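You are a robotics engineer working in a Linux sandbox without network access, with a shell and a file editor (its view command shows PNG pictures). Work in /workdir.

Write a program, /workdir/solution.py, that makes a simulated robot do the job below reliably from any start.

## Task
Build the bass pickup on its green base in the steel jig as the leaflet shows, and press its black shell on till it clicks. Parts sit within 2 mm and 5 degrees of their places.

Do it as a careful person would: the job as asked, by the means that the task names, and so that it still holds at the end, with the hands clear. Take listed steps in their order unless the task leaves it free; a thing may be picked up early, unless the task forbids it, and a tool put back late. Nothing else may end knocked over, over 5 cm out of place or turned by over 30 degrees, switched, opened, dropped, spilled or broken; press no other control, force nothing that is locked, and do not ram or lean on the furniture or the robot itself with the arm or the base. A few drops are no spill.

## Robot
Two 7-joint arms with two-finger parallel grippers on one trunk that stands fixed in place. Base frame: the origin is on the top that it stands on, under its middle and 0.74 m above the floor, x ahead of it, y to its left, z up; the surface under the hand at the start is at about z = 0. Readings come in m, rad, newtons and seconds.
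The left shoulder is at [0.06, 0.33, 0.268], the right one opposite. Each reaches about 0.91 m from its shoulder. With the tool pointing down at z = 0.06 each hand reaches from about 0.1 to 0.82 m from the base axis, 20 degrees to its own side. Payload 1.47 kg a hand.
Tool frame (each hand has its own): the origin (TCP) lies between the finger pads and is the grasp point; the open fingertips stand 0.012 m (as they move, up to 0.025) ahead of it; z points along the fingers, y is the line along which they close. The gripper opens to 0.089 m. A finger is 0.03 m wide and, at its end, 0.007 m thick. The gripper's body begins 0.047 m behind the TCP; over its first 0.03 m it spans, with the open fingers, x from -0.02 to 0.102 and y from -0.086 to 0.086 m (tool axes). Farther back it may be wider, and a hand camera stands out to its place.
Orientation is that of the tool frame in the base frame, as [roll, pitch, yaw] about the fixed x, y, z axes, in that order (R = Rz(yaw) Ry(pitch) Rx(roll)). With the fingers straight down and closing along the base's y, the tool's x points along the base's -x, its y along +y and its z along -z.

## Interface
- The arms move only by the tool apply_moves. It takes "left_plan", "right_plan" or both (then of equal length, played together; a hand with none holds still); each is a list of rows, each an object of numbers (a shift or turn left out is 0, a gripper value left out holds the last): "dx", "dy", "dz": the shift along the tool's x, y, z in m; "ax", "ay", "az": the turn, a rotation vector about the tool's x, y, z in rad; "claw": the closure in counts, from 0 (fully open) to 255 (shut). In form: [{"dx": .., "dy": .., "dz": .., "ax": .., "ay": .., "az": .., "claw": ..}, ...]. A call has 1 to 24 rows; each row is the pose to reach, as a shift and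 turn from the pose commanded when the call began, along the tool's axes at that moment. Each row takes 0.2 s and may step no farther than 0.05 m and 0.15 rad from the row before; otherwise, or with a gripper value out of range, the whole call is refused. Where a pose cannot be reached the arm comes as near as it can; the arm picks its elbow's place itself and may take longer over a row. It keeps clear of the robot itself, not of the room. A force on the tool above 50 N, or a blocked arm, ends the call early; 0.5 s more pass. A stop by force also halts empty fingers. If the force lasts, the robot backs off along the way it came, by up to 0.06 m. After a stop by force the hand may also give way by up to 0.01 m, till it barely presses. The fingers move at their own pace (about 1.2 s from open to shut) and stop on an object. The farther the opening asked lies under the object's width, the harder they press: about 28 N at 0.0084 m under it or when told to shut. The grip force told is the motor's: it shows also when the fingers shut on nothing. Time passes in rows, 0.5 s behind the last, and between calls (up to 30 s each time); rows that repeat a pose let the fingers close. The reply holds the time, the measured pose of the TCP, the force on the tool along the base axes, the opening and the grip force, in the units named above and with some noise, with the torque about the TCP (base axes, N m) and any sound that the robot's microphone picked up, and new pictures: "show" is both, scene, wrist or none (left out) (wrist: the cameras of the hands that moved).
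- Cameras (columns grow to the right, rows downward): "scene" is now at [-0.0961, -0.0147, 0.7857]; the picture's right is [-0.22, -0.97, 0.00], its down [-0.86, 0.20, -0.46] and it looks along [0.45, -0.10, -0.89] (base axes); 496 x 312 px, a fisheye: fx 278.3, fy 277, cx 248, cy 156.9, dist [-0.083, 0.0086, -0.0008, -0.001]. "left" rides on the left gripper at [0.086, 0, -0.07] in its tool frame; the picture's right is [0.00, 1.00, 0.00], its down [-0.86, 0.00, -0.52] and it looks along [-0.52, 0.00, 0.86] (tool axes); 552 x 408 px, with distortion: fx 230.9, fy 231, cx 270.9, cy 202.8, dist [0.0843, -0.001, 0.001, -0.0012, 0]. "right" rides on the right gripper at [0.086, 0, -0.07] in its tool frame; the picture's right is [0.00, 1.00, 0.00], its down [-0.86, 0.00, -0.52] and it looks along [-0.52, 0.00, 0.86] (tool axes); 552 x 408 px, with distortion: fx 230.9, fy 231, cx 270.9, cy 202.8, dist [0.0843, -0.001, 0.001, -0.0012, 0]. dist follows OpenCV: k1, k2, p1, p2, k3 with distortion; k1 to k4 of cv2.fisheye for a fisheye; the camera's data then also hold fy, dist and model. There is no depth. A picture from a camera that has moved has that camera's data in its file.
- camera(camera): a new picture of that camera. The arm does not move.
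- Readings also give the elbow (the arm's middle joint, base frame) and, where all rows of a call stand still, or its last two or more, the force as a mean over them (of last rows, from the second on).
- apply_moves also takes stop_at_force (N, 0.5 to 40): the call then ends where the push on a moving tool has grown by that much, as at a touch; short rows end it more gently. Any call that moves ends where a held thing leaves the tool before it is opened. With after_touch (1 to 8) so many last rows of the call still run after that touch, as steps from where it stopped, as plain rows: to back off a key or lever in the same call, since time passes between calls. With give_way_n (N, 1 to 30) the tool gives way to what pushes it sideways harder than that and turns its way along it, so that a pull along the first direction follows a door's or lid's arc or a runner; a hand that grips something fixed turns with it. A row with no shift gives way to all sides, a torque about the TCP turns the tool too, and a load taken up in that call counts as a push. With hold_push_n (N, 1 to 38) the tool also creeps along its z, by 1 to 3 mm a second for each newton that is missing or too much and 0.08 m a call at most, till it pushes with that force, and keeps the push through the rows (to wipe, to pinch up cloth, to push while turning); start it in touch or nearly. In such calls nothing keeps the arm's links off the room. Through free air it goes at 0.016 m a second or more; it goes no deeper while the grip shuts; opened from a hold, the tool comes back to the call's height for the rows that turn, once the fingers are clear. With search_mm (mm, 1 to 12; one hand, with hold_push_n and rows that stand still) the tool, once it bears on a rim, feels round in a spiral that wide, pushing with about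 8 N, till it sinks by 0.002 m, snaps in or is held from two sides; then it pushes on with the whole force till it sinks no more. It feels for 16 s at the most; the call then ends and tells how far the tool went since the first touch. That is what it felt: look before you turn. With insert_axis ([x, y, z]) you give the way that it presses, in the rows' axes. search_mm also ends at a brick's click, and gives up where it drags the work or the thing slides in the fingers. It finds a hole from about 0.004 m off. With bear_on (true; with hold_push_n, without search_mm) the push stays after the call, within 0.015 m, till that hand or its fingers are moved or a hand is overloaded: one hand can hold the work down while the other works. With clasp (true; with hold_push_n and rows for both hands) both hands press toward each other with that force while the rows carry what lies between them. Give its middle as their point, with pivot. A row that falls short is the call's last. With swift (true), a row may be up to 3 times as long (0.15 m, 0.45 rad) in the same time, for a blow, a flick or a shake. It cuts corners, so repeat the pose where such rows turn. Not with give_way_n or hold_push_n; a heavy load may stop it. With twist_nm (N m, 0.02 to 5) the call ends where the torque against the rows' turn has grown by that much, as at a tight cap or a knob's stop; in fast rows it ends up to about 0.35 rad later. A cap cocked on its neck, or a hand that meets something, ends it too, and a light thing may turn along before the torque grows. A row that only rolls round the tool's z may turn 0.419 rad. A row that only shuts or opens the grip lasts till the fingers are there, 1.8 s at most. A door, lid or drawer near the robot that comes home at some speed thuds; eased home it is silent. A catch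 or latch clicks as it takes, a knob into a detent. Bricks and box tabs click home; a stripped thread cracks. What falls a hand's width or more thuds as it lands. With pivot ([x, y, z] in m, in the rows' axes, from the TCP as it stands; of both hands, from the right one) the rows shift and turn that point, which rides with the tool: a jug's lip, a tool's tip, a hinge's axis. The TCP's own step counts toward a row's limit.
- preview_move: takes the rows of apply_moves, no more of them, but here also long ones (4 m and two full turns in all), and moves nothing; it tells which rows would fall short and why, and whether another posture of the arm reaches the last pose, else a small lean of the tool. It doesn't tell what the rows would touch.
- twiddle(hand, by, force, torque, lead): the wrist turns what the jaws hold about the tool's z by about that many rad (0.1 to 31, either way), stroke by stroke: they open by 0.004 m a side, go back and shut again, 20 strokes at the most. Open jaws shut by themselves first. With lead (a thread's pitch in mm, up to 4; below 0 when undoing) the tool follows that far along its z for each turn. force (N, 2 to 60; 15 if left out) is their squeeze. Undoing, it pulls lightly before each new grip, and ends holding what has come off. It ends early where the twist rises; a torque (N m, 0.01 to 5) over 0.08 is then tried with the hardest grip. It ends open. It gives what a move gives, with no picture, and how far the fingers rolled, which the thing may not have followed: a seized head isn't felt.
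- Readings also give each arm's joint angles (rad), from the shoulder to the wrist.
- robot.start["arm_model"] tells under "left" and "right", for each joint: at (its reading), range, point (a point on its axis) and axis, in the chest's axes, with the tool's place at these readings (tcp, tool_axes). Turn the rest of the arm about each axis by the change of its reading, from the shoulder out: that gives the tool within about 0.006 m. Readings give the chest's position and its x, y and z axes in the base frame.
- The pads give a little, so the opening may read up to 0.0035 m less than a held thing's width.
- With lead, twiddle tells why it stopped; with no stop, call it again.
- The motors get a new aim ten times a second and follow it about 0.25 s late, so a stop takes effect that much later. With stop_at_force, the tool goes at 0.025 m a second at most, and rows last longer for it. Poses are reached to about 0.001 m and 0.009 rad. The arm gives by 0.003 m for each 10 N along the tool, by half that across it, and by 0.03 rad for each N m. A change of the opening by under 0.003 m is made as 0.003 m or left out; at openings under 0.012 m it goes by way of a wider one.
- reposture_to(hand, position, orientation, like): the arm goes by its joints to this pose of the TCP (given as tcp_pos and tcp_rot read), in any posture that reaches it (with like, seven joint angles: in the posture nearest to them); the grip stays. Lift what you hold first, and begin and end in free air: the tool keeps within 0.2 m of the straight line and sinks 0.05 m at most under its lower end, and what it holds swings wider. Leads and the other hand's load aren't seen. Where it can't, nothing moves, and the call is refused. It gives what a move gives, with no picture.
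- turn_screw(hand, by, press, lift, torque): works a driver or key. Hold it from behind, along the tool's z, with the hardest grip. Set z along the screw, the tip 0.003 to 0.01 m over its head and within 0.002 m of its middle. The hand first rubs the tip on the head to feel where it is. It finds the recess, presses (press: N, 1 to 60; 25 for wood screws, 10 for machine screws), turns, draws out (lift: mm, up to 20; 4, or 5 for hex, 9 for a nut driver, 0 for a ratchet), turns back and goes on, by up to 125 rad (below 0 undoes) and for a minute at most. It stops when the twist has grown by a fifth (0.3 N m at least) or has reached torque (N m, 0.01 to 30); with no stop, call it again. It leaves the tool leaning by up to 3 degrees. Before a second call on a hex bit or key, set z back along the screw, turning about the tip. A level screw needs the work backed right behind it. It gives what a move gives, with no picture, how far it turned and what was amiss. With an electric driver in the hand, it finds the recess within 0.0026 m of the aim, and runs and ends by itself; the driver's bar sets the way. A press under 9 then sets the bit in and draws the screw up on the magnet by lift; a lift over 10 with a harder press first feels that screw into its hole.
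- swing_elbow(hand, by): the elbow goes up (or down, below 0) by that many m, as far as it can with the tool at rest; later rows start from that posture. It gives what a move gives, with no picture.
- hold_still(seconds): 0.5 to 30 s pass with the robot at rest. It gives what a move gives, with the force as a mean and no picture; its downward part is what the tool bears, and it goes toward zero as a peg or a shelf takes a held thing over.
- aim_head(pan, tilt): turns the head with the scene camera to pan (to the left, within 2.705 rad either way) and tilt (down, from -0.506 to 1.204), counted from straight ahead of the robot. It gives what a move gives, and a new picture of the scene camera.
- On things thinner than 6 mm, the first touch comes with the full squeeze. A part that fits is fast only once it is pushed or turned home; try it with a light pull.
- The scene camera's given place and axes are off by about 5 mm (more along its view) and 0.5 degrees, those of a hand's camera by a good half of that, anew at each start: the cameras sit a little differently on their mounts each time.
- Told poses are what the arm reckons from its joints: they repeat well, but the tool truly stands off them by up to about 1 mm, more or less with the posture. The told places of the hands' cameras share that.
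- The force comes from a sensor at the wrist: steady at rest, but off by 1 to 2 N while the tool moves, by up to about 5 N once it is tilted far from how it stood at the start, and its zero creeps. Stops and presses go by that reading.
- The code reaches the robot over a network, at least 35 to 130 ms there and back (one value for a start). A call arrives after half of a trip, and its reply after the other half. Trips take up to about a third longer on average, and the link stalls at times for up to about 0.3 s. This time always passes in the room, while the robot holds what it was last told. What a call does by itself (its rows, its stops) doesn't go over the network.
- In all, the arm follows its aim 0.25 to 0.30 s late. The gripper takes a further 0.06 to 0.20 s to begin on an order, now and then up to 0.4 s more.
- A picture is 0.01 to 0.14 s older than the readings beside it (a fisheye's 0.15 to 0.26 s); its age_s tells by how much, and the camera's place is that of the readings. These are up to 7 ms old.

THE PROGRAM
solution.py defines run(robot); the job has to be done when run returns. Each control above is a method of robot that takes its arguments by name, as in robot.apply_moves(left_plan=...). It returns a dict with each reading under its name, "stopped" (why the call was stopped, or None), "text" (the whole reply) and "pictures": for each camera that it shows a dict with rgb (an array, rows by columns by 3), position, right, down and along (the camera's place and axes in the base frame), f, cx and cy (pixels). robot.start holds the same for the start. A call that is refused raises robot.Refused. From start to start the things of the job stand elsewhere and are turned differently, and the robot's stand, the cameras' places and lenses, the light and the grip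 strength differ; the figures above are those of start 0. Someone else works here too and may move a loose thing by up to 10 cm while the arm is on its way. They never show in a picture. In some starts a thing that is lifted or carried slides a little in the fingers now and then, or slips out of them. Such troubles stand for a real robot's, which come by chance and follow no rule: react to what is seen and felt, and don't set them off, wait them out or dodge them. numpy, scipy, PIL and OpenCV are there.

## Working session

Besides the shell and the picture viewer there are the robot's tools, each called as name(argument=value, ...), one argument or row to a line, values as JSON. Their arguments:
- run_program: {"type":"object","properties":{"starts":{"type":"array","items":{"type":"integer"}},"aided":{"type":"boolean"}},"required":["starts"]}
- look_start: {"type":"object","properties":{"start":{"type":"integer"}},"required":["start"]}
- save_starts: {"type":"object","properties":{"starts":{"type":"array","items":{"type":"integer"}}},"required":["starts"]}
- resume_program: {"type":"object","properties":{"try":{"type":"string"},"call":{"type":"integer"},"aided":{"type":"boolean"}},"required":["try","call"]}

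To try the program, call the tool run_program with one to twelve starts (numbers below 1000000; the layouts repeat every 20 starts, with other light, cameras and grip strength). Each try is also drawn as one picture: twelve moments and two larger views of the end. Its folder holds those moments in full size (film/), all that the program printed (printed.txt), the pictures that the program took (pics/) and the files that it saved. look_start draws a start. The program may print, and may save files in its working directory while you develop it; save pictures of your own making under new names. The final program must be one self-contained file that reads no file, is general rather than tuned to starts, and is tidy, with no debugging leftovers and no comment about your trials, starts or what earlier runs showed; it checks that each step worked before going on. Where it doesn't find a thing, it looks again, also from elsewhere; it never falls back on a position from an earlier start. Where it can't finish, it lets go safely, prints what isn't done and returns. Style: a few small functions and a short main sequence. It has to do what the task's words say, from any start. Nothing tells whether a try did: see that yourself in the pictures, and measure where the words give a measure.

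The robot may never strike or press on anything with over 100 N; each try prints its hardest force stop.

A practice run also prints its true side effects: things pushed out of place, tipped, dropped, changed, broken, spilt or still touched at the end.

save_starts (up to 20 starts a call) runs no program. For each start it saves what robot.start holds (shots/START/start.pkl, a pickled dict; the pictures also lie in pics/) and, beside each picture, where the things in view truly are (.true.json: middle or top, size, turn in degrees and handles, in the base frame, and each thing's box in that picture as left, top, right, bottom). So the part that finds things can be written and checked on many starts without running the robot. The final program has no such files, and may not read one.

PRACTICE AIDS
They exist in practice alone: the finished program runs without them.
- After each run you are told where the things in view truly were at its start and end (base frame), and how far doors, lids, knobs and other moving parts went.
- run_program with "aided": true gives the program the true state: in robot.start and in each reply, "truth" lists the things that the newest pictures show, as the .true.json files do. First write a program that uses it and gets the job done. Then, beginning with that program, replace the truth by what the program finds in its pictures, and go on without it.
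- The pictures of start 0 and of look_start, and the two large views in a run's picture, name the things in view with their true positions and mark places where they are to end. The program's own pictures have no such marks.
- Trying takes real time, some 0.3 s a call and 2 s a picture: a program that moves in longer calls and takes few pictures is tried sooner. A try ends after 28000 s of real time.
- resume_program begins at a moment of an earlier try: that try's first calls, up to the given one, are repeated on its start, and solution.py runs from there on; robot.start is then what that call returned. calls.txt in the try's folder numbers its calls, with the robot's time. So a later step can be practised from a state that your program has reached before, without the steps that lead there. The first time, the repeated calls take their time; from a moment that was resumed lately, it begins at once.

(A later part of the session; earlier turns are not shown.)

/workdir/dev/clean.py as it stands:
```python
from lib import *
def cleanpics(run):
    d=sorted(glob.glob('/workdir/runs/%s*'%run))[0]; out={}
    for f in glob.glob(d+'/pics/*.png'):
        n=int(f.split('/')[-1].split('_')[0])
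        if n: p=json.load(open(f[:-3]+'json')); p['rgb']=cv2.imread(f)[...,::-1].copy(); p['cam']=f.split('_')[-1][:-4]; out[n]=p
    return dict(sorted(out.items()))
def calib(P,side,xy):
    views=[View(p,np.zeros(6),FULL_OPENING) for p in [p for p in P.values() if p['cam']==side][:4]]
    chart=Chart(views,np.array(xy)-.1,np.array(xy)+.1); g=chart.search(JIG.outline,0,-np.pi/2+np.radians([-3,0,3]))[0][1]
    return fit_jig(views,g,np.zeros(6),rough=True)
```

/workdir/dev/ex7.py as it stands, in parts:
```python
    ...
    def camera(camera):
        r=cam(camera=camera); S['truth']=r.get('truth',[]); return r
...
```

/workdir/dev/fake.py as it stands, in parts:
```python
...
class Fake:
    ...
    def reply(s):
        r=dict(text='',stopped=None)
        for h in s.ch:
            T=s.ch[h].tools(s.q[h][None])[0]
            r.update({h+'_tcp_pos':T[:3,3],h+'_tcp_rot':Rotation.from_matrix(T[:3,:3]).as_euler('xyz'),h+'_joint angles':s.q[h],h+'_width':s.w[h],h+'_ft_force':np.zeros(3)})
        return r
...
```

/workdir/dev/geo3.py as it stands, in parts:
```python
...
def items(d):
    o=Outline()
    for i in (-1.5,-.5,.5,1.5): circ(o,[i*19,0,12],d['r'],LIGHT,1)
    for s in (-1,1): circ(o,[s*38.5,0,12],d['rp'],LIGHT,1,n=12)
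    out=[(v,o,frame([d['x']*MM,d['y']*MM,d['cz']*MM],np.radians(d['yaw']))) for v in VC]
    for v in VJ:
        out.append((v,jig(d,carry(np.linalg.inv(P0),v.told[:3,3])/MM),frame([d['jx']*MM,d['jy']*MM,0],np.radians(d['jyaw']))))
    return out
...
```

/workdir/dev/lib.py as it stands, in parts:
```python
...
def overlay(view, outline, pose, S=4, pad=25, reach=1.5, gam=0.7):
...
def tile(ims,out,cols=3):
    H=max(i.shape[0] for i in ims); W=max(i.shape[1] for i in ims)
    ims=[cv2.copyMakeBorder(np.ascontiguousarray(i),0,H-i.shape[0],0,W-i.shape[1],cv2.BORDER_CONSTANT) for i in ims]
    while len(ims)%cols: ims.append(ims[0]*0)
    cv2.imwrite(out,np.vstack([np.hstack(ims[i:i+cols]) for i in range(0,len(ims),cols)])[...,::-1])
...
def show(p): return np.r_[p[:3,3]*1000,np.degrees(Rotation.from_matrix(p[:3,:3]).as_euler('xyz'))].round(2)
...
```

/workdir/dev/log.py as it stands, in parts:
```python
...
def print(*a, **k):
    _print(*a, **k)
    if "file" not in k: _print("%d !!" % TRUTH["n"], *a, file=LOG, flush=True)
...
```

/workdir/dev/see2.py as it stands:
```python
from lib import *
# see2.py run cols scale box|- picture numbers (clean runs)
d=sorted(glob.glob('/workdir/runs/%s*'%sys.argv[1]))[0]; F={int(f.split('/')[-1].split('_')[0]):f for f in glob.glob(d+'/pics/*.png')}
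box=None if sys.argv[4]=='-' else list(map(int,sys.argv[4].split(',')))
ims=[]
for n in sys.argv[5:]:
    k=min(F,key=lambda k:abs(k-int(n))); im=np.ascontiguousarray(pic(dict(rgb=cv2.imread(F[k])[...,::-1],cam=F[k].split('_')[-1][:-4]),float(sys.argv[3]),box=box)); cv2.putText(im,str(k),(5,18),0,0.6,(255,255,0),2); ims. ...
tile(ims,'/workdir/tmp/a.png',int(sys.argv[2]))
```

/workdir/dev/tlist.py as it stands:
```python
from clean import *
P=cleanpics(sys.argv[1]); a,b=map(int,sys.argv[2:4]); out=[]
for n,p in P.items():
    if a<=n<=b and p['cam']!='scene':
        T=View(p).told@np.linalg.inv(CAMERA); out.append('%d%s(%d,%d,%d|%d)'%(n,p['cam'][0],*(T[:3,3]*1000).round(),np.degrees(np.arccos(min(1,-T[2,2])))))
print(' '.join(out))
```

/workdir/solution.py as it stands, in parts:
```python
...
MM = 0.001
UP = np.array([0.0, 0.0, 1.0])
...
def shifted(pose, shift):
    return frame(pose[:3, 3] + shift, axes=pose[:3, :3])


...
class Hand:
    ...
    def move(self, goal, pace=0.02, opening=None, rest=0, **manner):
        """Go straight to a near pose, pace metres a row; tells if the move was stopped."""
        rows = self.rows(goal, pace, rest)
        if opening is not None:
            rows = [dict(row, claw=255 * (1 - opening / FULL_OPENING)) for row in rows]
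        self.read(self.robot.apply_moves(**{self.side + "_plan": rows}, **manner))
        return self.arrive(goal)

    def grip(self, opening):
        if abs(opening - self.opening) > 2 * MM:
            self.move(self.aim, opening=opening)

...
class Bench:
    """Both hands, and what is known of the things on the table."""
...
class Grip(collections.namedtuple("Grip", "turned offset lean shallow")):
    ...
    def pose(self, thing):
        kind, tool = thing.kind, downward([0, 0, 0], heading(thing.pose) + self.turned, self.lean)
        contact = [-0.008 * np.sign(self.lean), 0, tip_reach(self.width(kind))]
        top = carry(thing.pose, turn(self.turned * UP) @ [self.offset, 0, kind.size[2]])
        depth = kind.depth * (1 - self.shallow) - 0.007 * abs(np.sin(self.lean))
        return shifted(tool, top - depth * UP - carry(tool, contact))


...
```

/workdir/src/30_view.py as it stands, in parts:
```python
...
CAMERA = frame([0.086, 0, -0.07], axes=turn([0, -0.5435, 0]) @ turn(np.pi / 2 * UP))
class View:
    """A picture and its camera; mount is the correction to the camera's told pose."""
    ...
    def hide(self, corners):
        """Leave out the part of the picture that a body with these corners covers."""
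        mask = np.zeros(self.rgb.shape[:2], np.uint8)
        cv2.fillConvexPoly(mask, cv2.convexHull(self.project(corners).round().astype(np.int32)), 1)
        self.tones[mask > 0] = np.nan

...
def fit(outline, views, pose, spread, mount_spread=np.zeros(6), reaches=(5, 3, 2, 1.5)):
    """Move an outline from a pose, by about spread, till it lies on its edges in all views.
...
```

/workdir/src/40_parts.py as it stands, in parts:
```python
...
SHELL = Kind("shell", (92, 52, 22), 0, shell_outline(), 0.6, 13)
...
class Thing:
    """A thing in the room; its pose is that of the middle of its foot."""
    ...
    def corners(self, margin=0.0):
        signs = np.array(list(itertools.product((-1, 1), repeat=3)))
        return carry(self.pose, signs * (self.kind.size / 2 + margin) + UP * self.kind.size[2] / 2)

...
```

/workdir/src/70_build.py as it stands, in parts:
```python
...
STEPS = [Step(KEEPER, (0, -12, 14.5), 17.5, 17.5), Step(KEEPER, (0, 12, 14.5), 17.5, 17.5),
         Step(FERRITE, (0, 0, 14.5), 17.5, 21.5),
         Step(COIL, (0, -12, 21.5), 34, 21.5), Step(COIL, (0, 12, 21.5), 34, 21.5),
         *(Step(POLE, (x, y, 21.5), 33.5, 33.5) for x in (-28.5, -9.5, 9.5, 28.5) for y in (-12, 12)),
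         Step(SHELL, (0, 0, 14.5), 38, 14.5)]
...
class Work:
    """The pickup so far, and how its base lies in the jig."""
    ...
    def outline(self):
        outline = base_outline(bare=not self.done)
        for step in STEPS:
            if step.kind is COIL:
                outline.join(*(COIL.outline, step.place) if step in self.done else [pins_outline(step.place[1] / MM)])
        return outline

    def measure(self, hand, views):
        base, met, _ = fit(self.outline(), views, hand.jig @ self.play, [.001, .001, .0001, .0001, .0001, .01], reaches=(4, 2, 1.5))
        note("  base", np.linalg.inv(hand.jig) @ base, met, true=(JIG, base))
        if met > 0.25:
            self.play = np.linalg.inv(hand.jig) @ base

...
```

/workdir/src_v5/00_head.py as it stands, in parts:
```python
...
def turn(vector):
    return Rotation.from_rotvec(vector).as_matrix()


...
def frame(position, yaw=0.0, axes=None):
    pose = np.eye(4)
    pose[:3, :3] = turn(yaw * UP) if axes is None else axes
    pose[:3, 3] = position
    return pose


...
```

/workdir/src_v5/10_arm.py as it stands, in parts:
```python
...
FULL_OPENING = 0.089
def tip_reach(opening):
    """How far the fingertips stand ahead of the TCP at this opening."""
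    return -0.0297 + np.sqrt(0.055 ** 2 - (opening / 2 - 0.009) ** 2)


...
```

```bash
cd /workdir; cat dev/lib.py | head -80; cat dev/log.py | head -90
```

```text
import sys,glob,pickle,json
sys.path.insert(0,'/workdir/dev')
import cam
from cam import load
import numpy as np, cv2
np.set_printoptions(precision=3,suppress=True,linewidth=170)
def note(*a,**k): pass
for f in sorted(glob.glob('/workdir/src/*.py')): exec(compile(open(f).read(),f,'exec'))
def overlay(view, outline, pose, S=4, pad=25, reach=1.5, gam=0.7):
    P=np.linalg.inv(view.camera)@pose
    pts,e,n,st=find_edges(view,outline,P,reach); at=view.pixels(carry(P,pts))
    if not len(at): return np.zeros((10,10,3),np.uint8)
    x0,y0=np.maximum(at.min(0)-pad,0).astype(int); x1,y1=np.minimum(at.max(0)+pad,view.rgb.shape[1::-1]).astype(int)
    im=cv2.resize((255*(view.rgb[y0:y1,x0:x1]/255.)**gam).astype(np.uint8),None,fx=S,fy=S,interpolation=cv2.INTER_CUBIC)
    for a,b,s in zip(at,e,st):
        cv2.circle(im,tuple(np.round(((a-[x0,y0])+.5)*S-.5).astype(int)),1,(255,0,0) if s>0.2 else (0,0,255),-1)
    return im[::-1,::-1].copy()
def tile(ims,out,cols=3):
    H=max(i.shape[0] for i in ims); W=max(i.shape[1] for i in ims)
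    ims=[cv2.copyMakeBorder(np.ascontiguousarray(i),0,H-i.shape[0],0,W-i.shape[1],cv2.BORDER_CONSTANT) for i in ims]
    while len(ims)%cols: ims.append(ims[0]*0)
    cv2.imwrite(out,np.vstack([np.hstack(ims[i:i+cols]) for i in range(0,len(ims),cols)])[...,::-1])
def topv(view,pose,hx,hy,z,res,gam=0.7):
    X,Y=np.meshgrid(np.arange(-hx,hx,res),np.arange(hy,-hy,-res))
    uv=view.project(carry(pose,np.stack([X,Y,0*X+z],-1)*MM)).astype(np.float32)
    return (255*(cv2.remap(view.rgb,uv[...,0],uv[...,1],cv2.INTER_CUBIC)/255.)**gam).astype(np.uint8)
def show(p): return np.r_[p[:3,3]*1000,np.degrees(Rotation.from_matrix(p[:3,:3]).as_euler('xyz'))].round(2)
def dataset(path):
    D=pickle.load(open(path,'rb'))
    D['views']=[View(p,D[h]['mount'],0.089) for h in ('left','right') for p in D[h]['survey']]
    D['calviews']=[View(p,D[h]['mount'],0.089) for h in ('left','right') for p in D[h]['cal']]
    D['jig']=D['left']['jig']; return D
def near_truth(D,name,pose):
    T=[t for t in D['truth'] if name in t['name']]
    if not T: return 999,0
    t=min(T,key=lambda t:np.linalg.norm(t['centre'][:2]-pose[:2,3]))
    return np.linalg.norm(t['centre'][:2]-pose[:2,3])*1000, (np.degrees(heading(pose))-t['yaw']+90)%180-90
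def runpics(run):
    d=sorted(glob.glob('/workdir/runs/%s*'%run))[0]; P=pickle.load(open(d+'/truth.pkl','rb'))
    F=[f for f in sorted(glob.glob(d+'/pics/*.png'),key=lambda f:int(f.split('/')[-1].split('_')[0])) if '/000_' not in f]
    assert len(F)==len(P),(len(F),len(P))
    out={}
    for f,(n,pics,T) in zip(F,P):
        (c,p),=pics.items(); out[n]=dict(p,rgb=cv2.imread(f)[...,::-1].copy(),truth=T,cam=c,file=f)
    return out
def mounts(run):
    d=sorted(glob.glob('/workdir/runs/%s*'%run))[0]; M={}
    for l in open(d+'/log.txt'):
        if ' jig ' in l and '[' in l and l.split()[1]=='jig':
            M[l.split()[2]]=np.array(l.split('[')[1].split(']')[0].split(),float)/1000
    return M
def pic(p,S=1,gam=0.75,box=None):
    im=p['rgb'][::-1,::-1] if p['cam']!='scene' else p['rgb']
    if box: im=im[box[1]:box[3],box[0]:box[2]]
    return cv2.resize((255*(im/255.)**gam).astype(np.uint8),None,fx=S,fy=S,interpolation=cv2.INTER_CUBIC)


import pickle, sys, time
LOG = open("log.txt", "w"); TRUTH = {"now": [], "n": 0, "seen": set()}
NAMES = {"jig": "pickup base", "keeper bar": "keeper", "ferrite bar": "ferrite", "coil": "coil", "pole piece": "pole p", "shell": "shell"}
def fmt(v):
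    if isinstance(v, np.ndarray) and v.shape == (4, 4):
        e = np.degrees(Rotation.from_matrix(v[:3, :3]).as_euler("xyz"))
        return "<%.1f %.1f %.1f|%.1f %.1f %.1f>" % (*(v[:3, 3] * 1000), *e)
    if isinstance(v, np.ndarray): return "[" + " ".join("%.1f" % x for x in v.ravel()) + "]"
    if isinstance(v, (float, np.floating)): return "%.2f" % v
    if isinstance(v, (list, tuple)): return "(" + " ".join(fmt(x) for x in v) + ")"
    return str(v).replace("\n", " / ")
KINDS = {k.name: k for k in list(globals().values()) if isinstance(k, Kind)}
def save_state(bench, work):
    pack = lambda things: [(t.kind.name, t.pose, t.score) for t in things]
    pickle.dump(dict(hands=[(h.jig, h.mount, h.bias) for h in bench.hands], fixed=pack(bench.fixed), things=pack(bench.things), jig=bench.jig,
                     leaflet=bench.room.leaflets[0], done=[STEPS.index(s) for s in work.done], play=work.play), open("state_%d.pkl" % TRUTH["n"], "wb"))
def load_state(robot, path):
    S = pickle.load(open(path, "rb")); bench, work = Bench(robot), Work()
    for h, (jig, mount, bias) in zip(bench.hands, S["hands"]):
        h.jig, h.mount, h.bias = jig, mount, bias; h.read(robot.start); h.aim = h.pose
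    bench.lay_out(S["jig"], S["leaflet"])
    bench.fixed, bench.things = ([Thing(KINDS[k], p, s) for k, p, s in S[n]] for n in ("fixed", "things"))
    work.done, work.play = [STEPS[i] for i in S["done"]], S["play"]
    return bench, work
def note(*a, true=None, look=None, kind=None, state=None):
    if state: save_state(*state)
    s = " ".join(fmt(v) for v in a)
    if true is not None:
        T = [t for t in TRUTH["now"] if NAMES.get(true[0].name, "pole p") in t["name"]]
        if T:
            t = min(T, key=lambda t: np.linalg.norm(np.array(t["centre"][:2]) - true[1][:2, 3]))
            d = true[1][:3, :3].T @ (np.r_[t["centre"][:2], t["foot_top_z"][0]] - true[1][:3, 3]) * 1000
            s += " TRUE %s yaw %.0f tilt %s" % (fmt(d), (t["yaw"] - np.degrees(heading(true[1])) + 90) % 180 - 90, t.get("tilt"))
    if look is not None:
        seen = {}
        for c in ("left", "right", "scene"):
            look.robot.camera(camera=c)
            for t in TRUTH["now"]:
                if NAMES.get(kind.name, "pole p") in t["name"]: seen[tuple(t["centre"])] = t
        s += " " + str([(t["centre"], t["foot_top_z"][0], t["yaw"], t["tilt"]) for t in seen.values() if t["tilt"] > 1 or not kind.small or tuple(t["centre"]) not in TRUTH["seen"] and abs(t["centre"][2] - 0.03) > 0.0015])
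    print("%d %s" % (TRUTH["n"], s), file=LOG, flush=True)
_print = print
def print(*a, **k):
    _print(*a, **k)
    if "file" not in k: _print("%d !!" % TRUTH["n"], *a, file=LOG, flush=True)
_run = run
def run(robot):
    PICS = []
    def wrap(name):
        f = getattr(robot, name)
        def g(**k):
            try: r = f(**k)
            except robot.Refused as e:
                note("  REFUSED", name, str(e)[:120]); raise
            TRUTH["n"] += 1
            if r.get("pictures"):
                TRUTH["now"] = r.get("truth", [])
                if TRUTH["n"] < 60: TRUTH["seen"] |= {tuple(t["centre"]) for t in TRUTH["now"]}
                PICS.append((TRUTH["n"], {c: {a: b for a, b in p.items() if a != "rgb"} for c, p in r["pictures"].items()}, TRUTH["now"]))
            if name != "preview_move" and (r.get("stopped") and "stop_at_force" not in k and "search_mm" not in k and "left the tool" not in r["stopped"] or "out of reach" in r["text"]):
                side = k.get("hand") or ("left" if "left_plan" in k else "right")
                note("  STOP", name, side, np.array(r[side + "_tcp_pos"]) * 1000, r[side + "_joint angles"], (r["stopped"] or "out of reach")[:110])
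            for l in r["text"].split("\n"):
                if "heard" in l: note("  HEARD", name, l)
            return r
        setattr(robot, name, g)
    for name in ("camera", "aim_head", "apply_moves", "reposture_to", "hold_still", "preview_move"): wrap(name)
    try: _run(robot)
    finally:
        pickle.dump(PICS, open("truth.pkl", "wb")); _print("calls", TRUTH["n"], "pics", len(PICS), "cpu", round(time.process_time()))
```

```bash
cd /workdir/dev; python see2.py 047_start157 4 1.6 150,60,420,330 646 648 650 658 660 662 674 680 682 684 707 709; d=$(ls -d ../runs/047_start157*); ls $d $d/film; sed -n 600,640p $d/calls.txt | tr '\n' ';'
```

```text
../runs/047_start157:
calls.txt
film
film.png
pics
printed.txt
solution.py

../runs/047_start157/film:
00_0s.png
01_37s.png
02_78s.png
03_128s.png
04_183s.png
05_254s.png
06_396s.png
07_555s.png
08_724s.png
09_847s.png
10_991s.png
11_1123s.png
600 971.4 s apply_moves;601 976.5 s apply_moves;602 978.0 s apply_moves;603 979.1 s reposture_to;604 980.7 s apply_moves;605 980.7 s camera;606 983.4 s reposture_to;607 983.4 s camera;608 986.0 s reposture_to;609 986.1 s camera;610 990.5 s reposture_to;611 993.3 s apply_moves;612 995.5 s apply_moves;613 996.2 s apply_moves;614 1001.7 s apply_moves;615 1005.9 s reposture_to;616 1006.0 s preview_move;617 1007.8 s apply_moves;618 1008.5 s apply_moves;619 1010.3 s apply_moves;620 1010.4 s camera;621 1012.5 s apply_moves;622 1014.1 s apply_moves;623 1016.1 s apply_moves;624 1020.4 s reposture_to;625 1022.4 s apply_moves;626 1022.4 s camera;627 1025.0 s reposture_to;628 1025.1 s camera;629 1027.7 s reposture_to;630 1027.8 s camera;631 1032.2 s reposture_to;632 1034.6 s apply_moves;633 1036.6 s apply_moves;634 1040.8 s apply_moves;635 1041.8 s apply_moves;636 1042.7 s reposture_to;637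 1044.3 s apply_moves;638 1044.3 s camera;639 1047.0 s reposture_to;640 1047.0 s camera;
```

View /workdir/tmp/a.png

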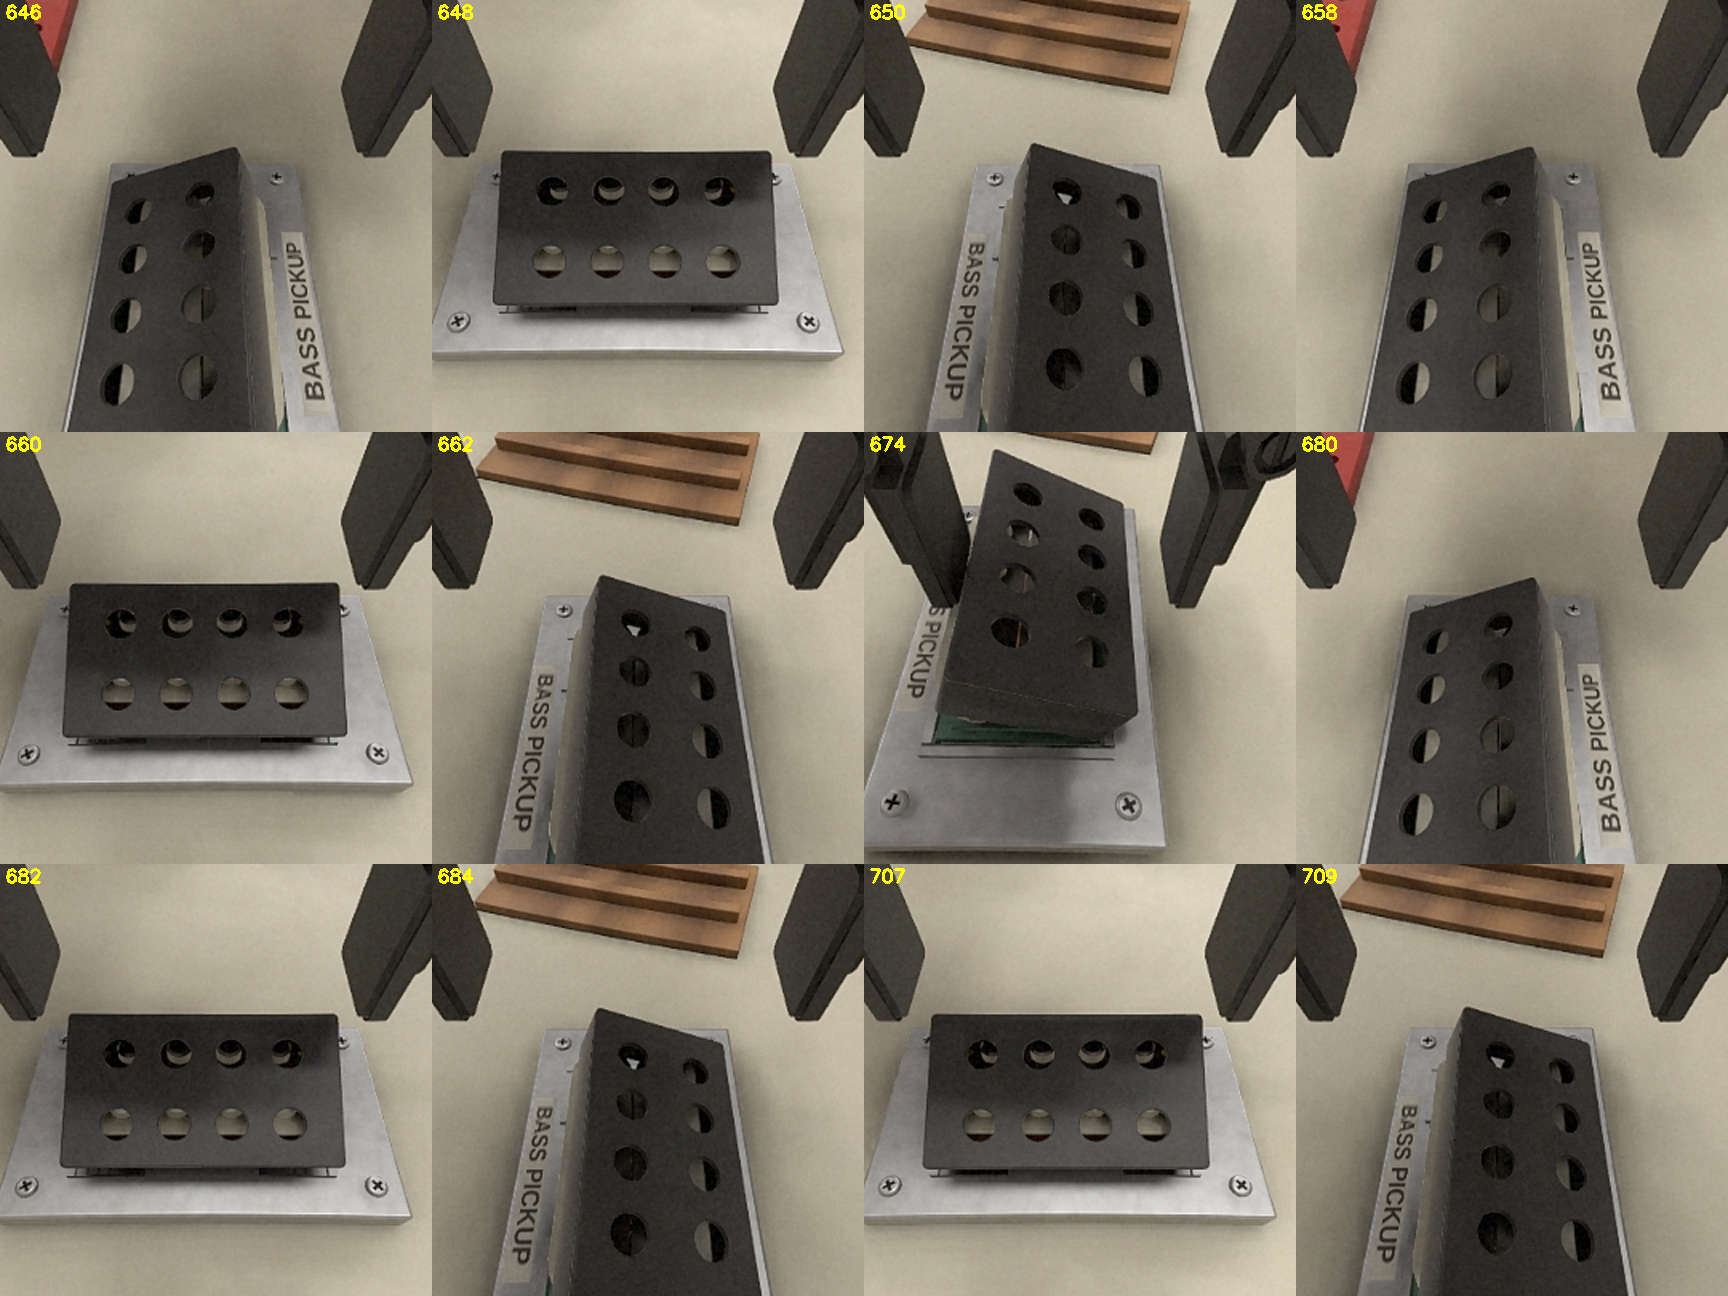

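```bash
cd /workdir/dev; python tlist.py 047_start157 590 650; d=$(ls -d ../runs/047_start157*); sed -n 560,600p $d/calls.txt | tr '\n' ';'
```

```text
592r(476,-298,32|0) 597r(292,40,82|0) 599r(291,39,74|0) 601r(292,39,74|0) 608r(291,-1,80|0) 611r(281,39,80|0) 613r(291,79,80|0) 621r(291,0,80|0) 623r(281,39,80|0) 625r(290,79,80|0) 633r(291,-1,80|0) 635r(282,39,80|0) 638r(290,78,80|0) 646r(291,-1,80|0) 648r(281,40,80|0) 650r(291,79,80|0)
560 895.4 s reposture_to;561 895.5 s camera;562 900.0 s reposture_to;563 902.3 s apply_moves;564 904.4 s apply_moves;565 908.6 s apply_moves;566 909.5 s apply_moves;567 910.5 s reposture_to;568 912.0 s apply_moves;569 912.1 s camera;570 914.8 s reposture_to;571 914.8 s camera;572 917.4 s reposture_to;573 917.5 s camera;574 921.9 s reposture_to;575 924.3 s apply_moves;576 926.4 s apply_moves;577 931.3 s apply_moves;578 932.6 s apply_moves;579 933.5 s reposture_to;580 935.1 s apply_moves;581 935.1 s camera;582 937.7 s reposture_to;583 937.8 s camera;584 940.4 s reposture_to;585 940.4 s camera;586 944.9 s reposture_to;587 947.3 s apply_moves;588 949.5 s apply_moves;589 953.8 s apply_moves;590 954.5 s apply_moves;591 955.5 s reposture_to;592 957.0 s apply_moves;593 957.1 s camera;594 959.7 s reposture_to;595 959.8 s camera;596 962.4 s reposture_to;597 962.4 s camera;598 966.9 s reposture_to;599 969.2 s apply_moves;600 971.4 s apply_moves;
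```

```bash
cd /workdir/dev; python see2.py 047_start157 3 1.2 60,20,490,380 592 597 599 601 608 611 613 621 623; d=$(ls -d ../runs/047_start157*); sed -n 535,560p $d/calls.txt | tr '\n' ';'
```

```text
535 855.7 s reposture_to;536 855.7 s preview_move;537 857.5 s apply_moves;538 857.5 s camera;539 858.3 s apply_moves;540 859.9 s apply_moves;541 860.0 s camera;542 861.9 s apply_moves;543 863.6 s apply_moves;544 865.7 s reposture_to;545 867.6 s reposture_to;546 867.7 s camera;547 868.7 s apply_moves;548 868.7 s camera;549 869.5 s apply_moves;550 869.5 s camera;551 871.9 s apply_moves;552 885.4 s apply_moves;553 886.8 s apply_moves;554 887.8 s apply_moves;555 888.7 s reposture_to;556 890.1 s apply_moves;557 890.1 s camera;558 892.8 s reposture_to;559 892.8 s camera;560 895.4 s reposture_to;
```

View /workdir/tmp/a.png

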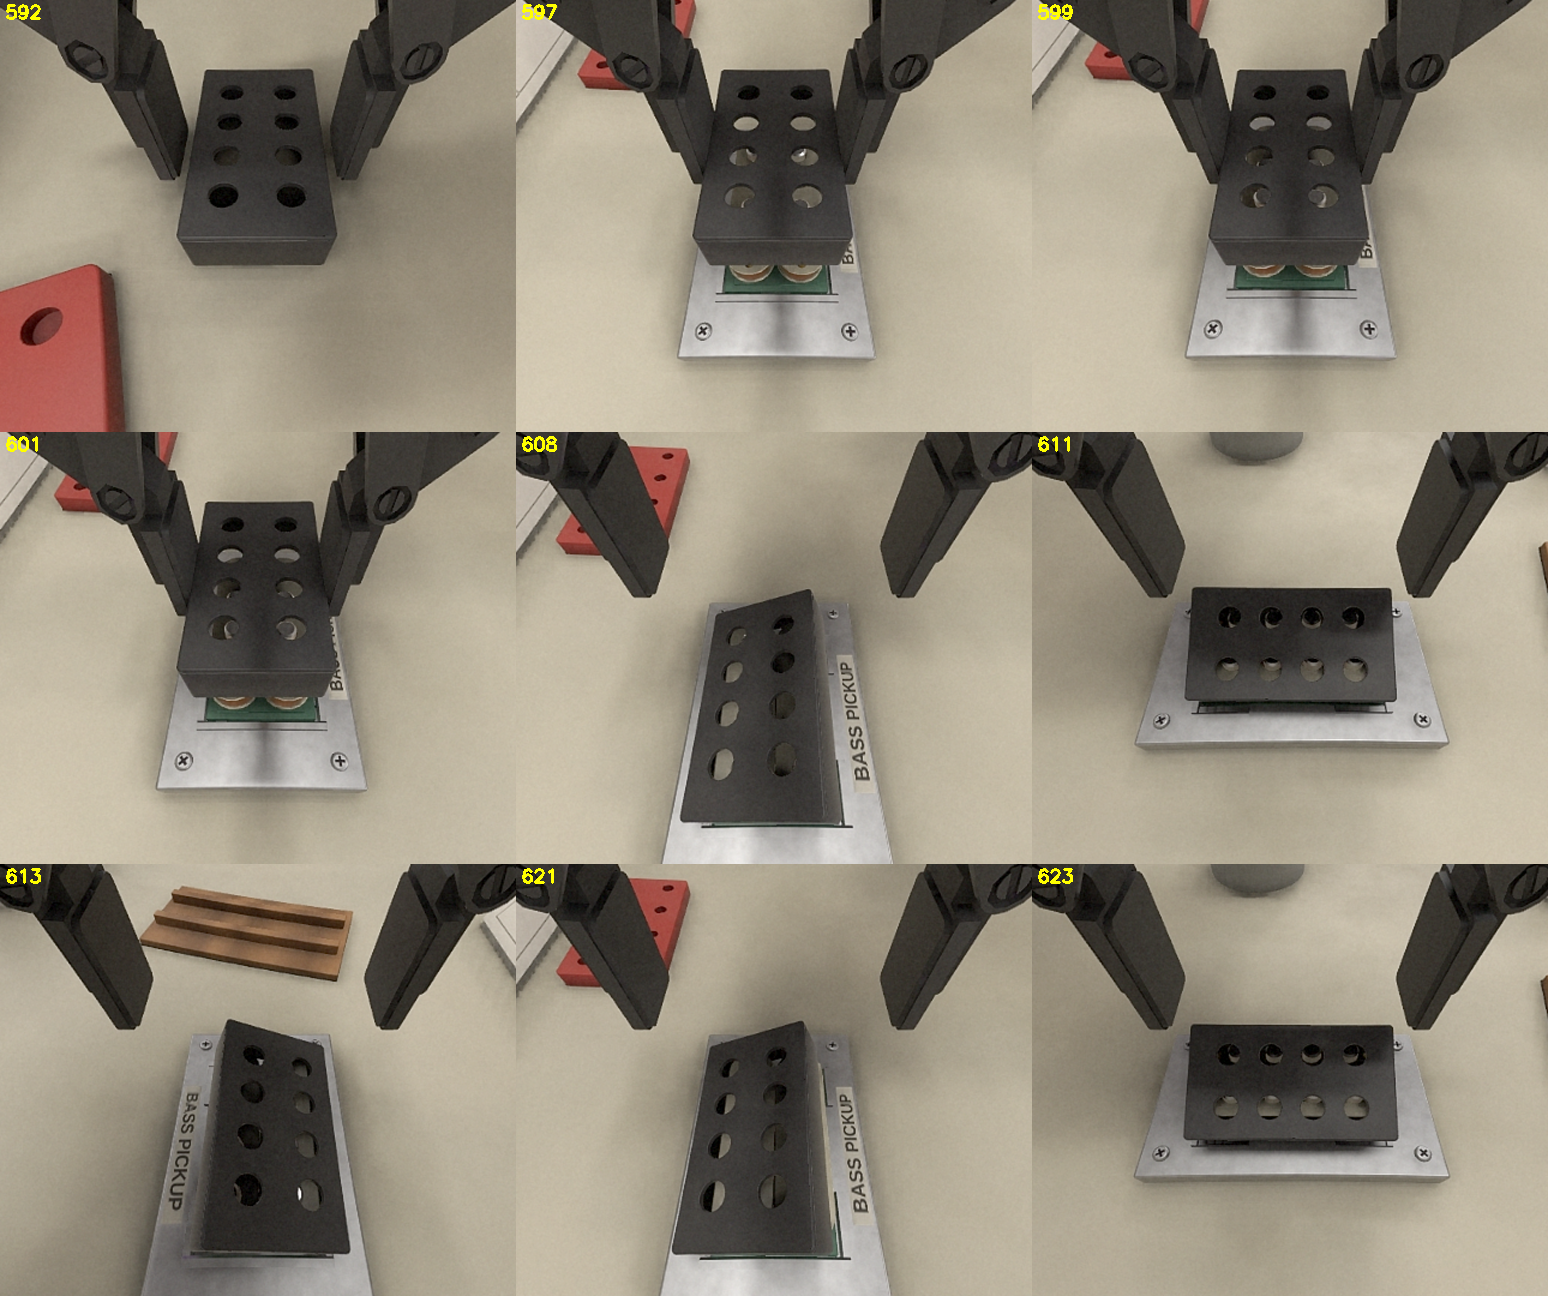

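```bash
cd /workdir; cp -r src src_v6; cat > dev/ex12.py <<'EOF'


def run(robot):
    bench = Bench(robot); hand = bench.hands[0]
    def tell(tag):
        r = robot.camera(camera="right")
        print(tag, (hand.pose[:3, 3] * 1000).round(1), "open", round(hand.opening * 1000, 1), hand.force, (hand.reply["stopped"] or "")[:200])
        for t in r.get("truth", []):
            if any(k in t["name"] for k in ("shell", "coil", "base")):
                print("    ", t["name"][:12], t["centre"], t["foot_top_z"], t["yaw"], t["tilt"])
    print(robot.start["text"][:900])
    tell("start")
    hand.move(shifted(hand.aim, -29 * MM * UP), pace=1.5 * MM, stop_at_force=4)
    tell("down")
    hand.move(hand.aim, rest=2, hold_push_n=8, search_mm=3, insert_axis=(-hand.aim[2, :3]).tolist()); hand.aim = hand.pose
    tell("search"); print(hand.reply["text"][:700])
    hand.grip(hand.opening + 7 * MM)
    tell("open")
EOF
cat src/*.py dev/ex12.py > solution.py; sed -i 's/^ *note(.*/&/' solution.py; echo "
def note(*a, **k): pass" >> solution.py; python -m py_compile solution.py
```

```text
(no output)
```

resume_program(
  try="047_start157",
  call=550,
  aided=true,
)

```text
start 157: the program ran to its end; ended at 880 s after 7 calls; force stops 0; side effects: none; picture: runs/048_start157/film.png
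truly, at the start (base frame, m): ferrite bar middle [0.227, 0.26, 0.018], turned -106.0 degrees; keeper bar middle [0.28, 0.245, 0.018], turned -106.0 degrees; keeper bar middle [0.333, 0.23, 0.018], turned -106.0 degrees; pickup coil middle [0.516, -0.213, 0.006], turned 4.0 degrees; pickup coil middle [0.139, -0.206, 0.006], turned -163.0 degrees; pole piece middle [0.386, 0.127, 0.008], turned 168.0 degrees; pole piece middle [0.292, -0.09, 0.008], turned 18.0 degrees; pole piece middle [0.325, -0.189, 0.008], turned 13.0 degrees; pole piece middle [0.423, 0.077, 0.008], turned 116.0 degrees; pickup shell middle [0.477, -0.298, 0.011], turned 159.0 degrees; leaflet middle [0.574, 0.036, 0.133], turned -90.0 degrees; pole stand middle [0.416, -0.16, 0.006], turned -90.0 degrees; pickup base middle [0.291, 0.04, 0.023], turned -90.0 degrees; ribbed board middle [0.28, 0.245, 0.007], turned -106.0 degrees
truly, at the end (base frame, m): keeper bar middle [0.303, 0.04, 0.018], turned -90.0 degrees; keeper bar middle [0.279, 0.04, 0.018], turned 90.0 degrees; pickup coil middle [0.303, 0.041, 0.028], turned -90.0 degrees; pickup coil middle [0.279, 0.04, 0.028], turned 90.0 degrees; pole piece middle [0.303, 0.031, 0.03], turned -166.0 degrees; pole piece middle [0.303, 0.012, 0.03], turned 105.0 degrees; pole piece middle [0.279, 0.011, 0.03], turned 108.0 degrees; pole piece middle [0.279, 0.03, 0.03], turned 15.0 degrees; pickup shell middle [0.295, 0.04, 0.035], turned 90.0 degrees; pickup base middle [0.291, 0.04, 0.023], turned -90.0 degrees; ribbed board middle [0.28, 0.245, 0.007], turned -106.0 degrees; pole stand middle [0.416, -0.16, 0.006], turned -90.0 degrees; leaflet middle [0.574, 0.036, 0.133], turned -90.0 degrees; scrap tray middle [0.366, 0.46, 0.014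], turned -90.0 degrees; rusty plate middle [0.366, 0.85, 0.019], turned 0.0 degrees; plate rest middle [0.366, 0.85, 0.009], turned -90.0 degrees
taken
start [292.6  39.7  74.1] open 51.9 [-0.8  0.5 -0.9] 
     pickup coil [0.304, 0.04, 0.028] [0.022, 0.034] -90.0 0
     pickup coil [0.28, 0.041, 0.028] [0.022, 0.034] 90.0 0
     pickup shell [0.293, 0.04, 0.053] [0.042, 0.065] 90.0 1
     pickup base [0.291, 0.04, 0.023] [0.012, 0.034] -90.0 0
down [292.3  40.1  64.9] open 51.9 [-0.7 -0.2  0.5] stopped in row 9 (right hand): the force on the tool changed by as much as was asked; the commanded pose now lies on the row's line, as far along as the tool got
     pickup coil [0.304, 0.041, 0.028] [0.022, 0.034] -90.0 0
     pickup coil [0.279, 0.041, 0.028] [0.021, 0.035] 90.0 5
     pickup shell [0.292, 0.041, 0.044] [0.033, 0.056] 90.0 1
     pickup base [0.291, 0.04, 0.023] [0.012, 0.034] -90.0 0
search [294.7  40.5  59.8] open 51.9 [-1.4  0.   4.2] stopped in row 3 (right hand): it sank and bears again, or is held from two sides; the commanded pose is now the measured one
     pickup coil [0.303, 0.041, 0.028] [0.022, 0.034] -90.0 0
     pickup coil [0.279, 0.04, 0.028] [0.021, 0.035] 90.0 5
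     pickup shell [0.295, 0.04, 0.043] [0.03, 0.055] 90.0 2
     pickup base [0.291, 0.04, 0.023] [0.012, 0.034] -90.0 0
t: 878.8
left_tcp_pos: [0.1999, 0.5991, 0.2996]
left_tcp_rot: [-3.14, 0.0, -0.501]
left_ft_force: [0.7, -0.9, -0.7]
left_mean force: [0.68, -0.89, -0.91]
left_torque: [0.15, 0.1, -0.02]
left_width: 0.03
left_grip_force: 0.1
left_joint angles: [-1.049, -0.609, -0.033, 2.379, -0.019, 1.37, -1.573]
left_elbow: [-0.0042, 0.2232, 0.538]
right_tcp_pos: [0.2947, 0.0405, 0.0598]
right_tcp_rot: [-3.127, -0.015, 1.579]
right_ft_force: [-1.4, 0.0, 4.2]
right_mean force: [-0.77, -0.62, 6.27]
right_torque: [-0.33, 0.15, -0.01]
right_width: 0.0519
right_grip_force: 26.8
right_joint angles: [0.963, 0.185, 0.037, 2.361, 0.024, 0.59, -0.602]
right_elbow: [0.119, -0.2419, 0.5459]
right joints allow a turn abo
open [294.7  40.6  58.6] open 59.1 [-0.6  0.2 -0.7] 
     pickup coil [0.303, 0.041, 0.028] [0.022, 0.034] -90.0 0
     pickup coil [0.279, 0.04, 0.028] [0.022, 0.034] 90.0 0
     pickup shell [0.295, 0.04, 0.035] [0.015, 0.055] 90.0 22
     pickup base [0.291, 0.04, 0.023] [0.012, 0.034] -90.0 0
```

```bash
cd /workdir/dev; cat > t157.py <<'EOF'
from clean import *
P=cleanpics('047_start157')
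met,jig,mount=calib(P,'right',(0.291,0.04)); print(met,show(jig),mount*1000)
pickle.dump((jig,mount),open('/workdir/tmp/cal157.pkl','wb'))
class H: pass
h=H(); h.jig=jig; h.sense=1
w=Work(); w.done=STEPS[:-1]
nums=[n for n,p in P.items() if p['cam']=='right' and 540<n<590]
for n in nums:
    T=View(P[n]).told@np.linalg.inv(CAMERA); print(n,show(T)[:3],end='; ')
print()
wv=[n for n in nums if abs((View(P[n]).told@np.linalg.inv(CAMERA))[2,3]-0.08)<0.002 and np.linalg.norm((View(P[n]).told@np.linalg.inv(CAMERA))[:2,3]-jig[:2,3])<0.05][-3:]
views=[View(P[n],mount,FULL_OPENING) for n in wv]
w.measure(h,views); print('watch',wv,show(w.play), show(jig@w.play))
for n in (597,599,601):
    v=View(P[n],mount,0.052); T=v.told@np.linalg.inv(CAMERA); print(n,'tool',show(T))
    load=T@frame([0,0,tip_reach(0.052)-0.013+0.022],axes=turn([np.pi,0,0]))
    pose,met,_=fit(SHELL.over_base,[v],load,[.002,.0002,.001,.002,.03,.005]); print('  load',met,show(pose),show(np.linalg.inv(T)@pose))
    v.hide(Thing(SHELL,pose).corners(MM))
    base,met,_=fit(w.outline(),[v],jig@w.play,[.001,.001,.0001,.0001,.0001,.01],reaches=(4,2,1.5)); print('  base',met,show(base))
    if n==597: ims=[overlay(View(P[n],mount,0.052),SHELL.over_base,pose),overlay(v,w.outline(),base)]
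tile(ims,'/workdir/tmp/a.png',2)
EOF
python t157.py; grep -h -B1 -A6 "STEP 13" ../runs/0[23]*/log.txt 2>/dev/null | grep -c search; for f in ../runs/0*/log.txt; do awk '/STEP 13/{s=1} s&&/  (in|search) /{print FILENAME, $0}' $f; done | cut -c9-140 | tail -50
```

```text
0.8017237802700189 [290.56  39.08   0.    -0.07  -0.09 -89.76] [-2.322 -1.446  0.337 -2.318  0.687 -0.783]
542 [290.63  78.85  80.77]; 550 [250.76 -89.01  80.17]; 555 [292.76 -91.25  57.2 ]; 558 [292.79 -90.81  35.16]; 562 [302.72  11.97  85.5 ]; 564 [303.53  12.18  70.68]; 570 [290.73  -0.39  79.94]; 572 [281.45  39.42  79.95]; 574 [290.88  79.29  79.87]; 584 [ 439.54 -282.73   79.8 ]; 589 [ 478.17 -299.43   53.25]; 
watch [570, 572, 574] [-0.38  0.6   0.02 -0.   -0.   -0.22] [291.16  39.46   0.02  -0.07  -0.09 -89.98]
597 tool [ 291.64   39.91   82.28 -179.76   -0.42   90.22]
  load 0.8125 [291.62  39.9   50.13   0.26  -0.    90.09] [  -0.24    0.12   32.15 -179.98   -0.41    0.13]
  base 0.34285714285714286 [291.45  39.23   0.02  -0.07  -0.09 -90.06]
599 tool [ 290.71   39.37   74.04 -179.73   -0.3    90.22]
  load 0.7883174672722817 [290.68  39.28  41.87   0.29   0.1   90.07] [  -0.26    0.13   32.16 -179.98   -0.41    0.16]
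  base 0.29714285714285715 [291.31  38.99   0.02  -0.07  -0.09 -90.  ]
601 tool [ 291.69   39.4    73.91 -179.74   -0.33   90.2 ]
  load 0.7689447953494427 [291.5   39.72  42.32   0.26  -0.49  90.23] [   0.15   -0.05   31.6  -180.      0.16   -0.03]
  base 0.30857142857142855 [291.07  39.06   0.02  -0.07  -0.09 -89.98]
0
030_start23/log.txt 1100   search 15.06 [-1.8 -2.6] [0.2 0.7 2.4] stopped in row 3 (right hand): it sank and bears again, or i
030_start24/log.txt 536   in 15.10 14.50 [1.2 0.4 1.2] True
030_start25/log.txt 649   in 32.58 14.50 [0.2 -0.9 0.8] True
030_start25/log.txt 650   search 15.07 [0.2 -1.7] [-0.3 -0.6 1.2] stopped in row 3 (right hand): it sank and bears again, or i
030_start28/log.txt 595   in 32.63 14.50 [0.4 -0.3 1.0] True
030_start28/log.txt 596   search 15.82 [-1.8 -0.5] [0.4 -0.7 1.1] stopped in row 3 (right hand): it sank and bears again, or i
030_start32/log.txt 659   in 15.21 14.50 [-0.6 -0.1 0.5] True
030_start35/log.txt 578   in 32.16 14.50 [0.5 1.0 2.6] True
030_start35/log.txt 579   search 14.94 [-1.4 -1.8] [1.0 0.2 2.4] stopped in row 3 (right hand): it sank and bears again, or i
030_start39/log.txt 769   in 33.33 14.50 [-0.4 0.1 1.4] True
030_start39/log.txt 770   search 15.73 [-4.6 0.8] [-0.9 0.3 1.8] stopped in row 3 (left hand): it sank and bears again, or is
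031_start20/log.txt 519   in 32.18 14.50 [-0.6 0.7 3.1] True
031_start20/log.txt 520   search 15.87 [1.8 -1.2] [-0.6 0.3 2.0] stopped in row 3 (right hand): it sank and bears again, or i
031_start26/log.txt 541   in 32.74 14.50 [0.7 0.4 1.3] True
031_start26/log.txt 542   search 15.73 [-0.5 -1.3] [0.6 -0.5 1.5] stopped in row 3 (right hand): it sank and bears again, or i
031_start27/log.txt 551   in 33.89 14.50 [0.8 0.1 1.9] True
031_start27/log.txt 552   search 16.99 [-0.1 0.6] [0.6 0.0 2.9] stopped in row 3 (right hand): it sank and bears again, or i
031_start29/log.txt 605   in 15.85 14.50 [1.4 -0.6 0.4] True
031_start31/log.txt 510   in 33.22 14.50 [-0.2 -0.1 0.6] True
031_start31/log.txt 511   search 16.04 [-0.7 -0.7] [-0.6 0.7 2.1] stopped in row 3 (left hand): it sank and bears again, or is
031_start33/log.txt 553   in 32.68 14.50 [-0.1 0.2 1.9] True
031_start33/log.txt 554   search 15.57 [0.2 -1.4] [-0.4 0.9 2.0] stopped in row 3 (right hand): it sank and bears again, or i
031_start34/log.txt 515   in 15.77 14.50 [-0.3 0.0 2.0] True
031_start37/log.txt 631   in 14.91 14.50 [0.1 0.6 0.7] True
031_start38/log.txt 531   in 15.32 14.50 [0.0 0.2 0.9] True
032_start23/log.txt 532   in 32.32 14.50 [-0.2 0.5 1.5] True
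032_start23/log.txt 533   search 15.26 [-0.1 -2.8] [-0.1 0.3 2.1] stopped in row 3 (right hand): it sank and bears again, or i
032_start27/log.txt 870   in 15.09 14.50 [1.2 -0.3 1.4] True
032_start30/log.txt 515   in 15.24 14.50 [-0.3 -0.8 1.4] True
032_start36/log.txt 540   in 15.55 14.50 [-0.6 0.1 0.5] True
032_start37/log.txt 532   in 15.13 14.50 [0.2 0.2 1.2] True
032_start43/log.txt 521   in 31.63 14.50 [0.1 0.6 0.6] True
032_start43/log.txt 522   search 8.87 [-6.6 -1.7] [1.5 3.8 -1.5] 
032_start45/log.txt 550   in 32.37 14.50 [0.4 -0.2 2.0] True
032_start45/log.txt 551   search 15.97 [1.2 -1.5] [0.7 0.0 1.9] stopped in row 3 (right hand): it sank and bears again, or i
032_start48/log.txt 509   in 15.77 14.50 [0.2 0.2 -0.2] True
032_start55/log.txt 614   in 31.23 14.50 [-1.1 -0.2 2.0] True
032_start55/log.txt 615   search 14.49 [1.0 -3.3] [-1.5 -1.1 2.7] stopped in row 3 (right hand): it sank and bears again, or i
032_start57/log.txt 547   in 32.52 14.50 [-1.1 0.4 1.2] True
032_start57/log.txt 548   search 15.72 [-1.0 -0.2] [-1.4 0.1 1.1] stopped in row 3 (right hand): it sank and bears again, or i
032_start58/log.txt 513   in 15.18 14.50 [-1.0 0.2 1.0] True
032_start59/log.txt 623   in 16.73 14.50 [0.0 -0.2 1.7] True
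032_start59/log.txt 624   search 15.54 [-0.3 -0.1] [2.1 -0.2 8.2] 
035_start106/log.txt 535   in 18.08 14.50 [0.2 0.2 1.1] True
035_start106/log.txt 536   search 17.38 [-1.4 0.9] [0.0 -1.3 8.5] 
035_start107/log.txt 561   in 16.00 14.50 [-0.7 -0.5 0.6] True
035_start107/log.txt 562   search 15.90 [-0.9 -0.0] [-0.5 1.3 0.5] stopped in row 3 (right hand): it sank and bears again, or i
035_start109/log.txt 514   in 32.56 14.50 [-0.5 0.5 1.3] True
035_start109/log.txt 515   search 15.07 [-0.4 -0.8] [-1.0 -0.1 2.0] stopped in row 3 (right hand): it sank and bears again, or i
035_start111/log.txt 521   in 15.86 14.50 [-0.8 0.4 1.1] True
```

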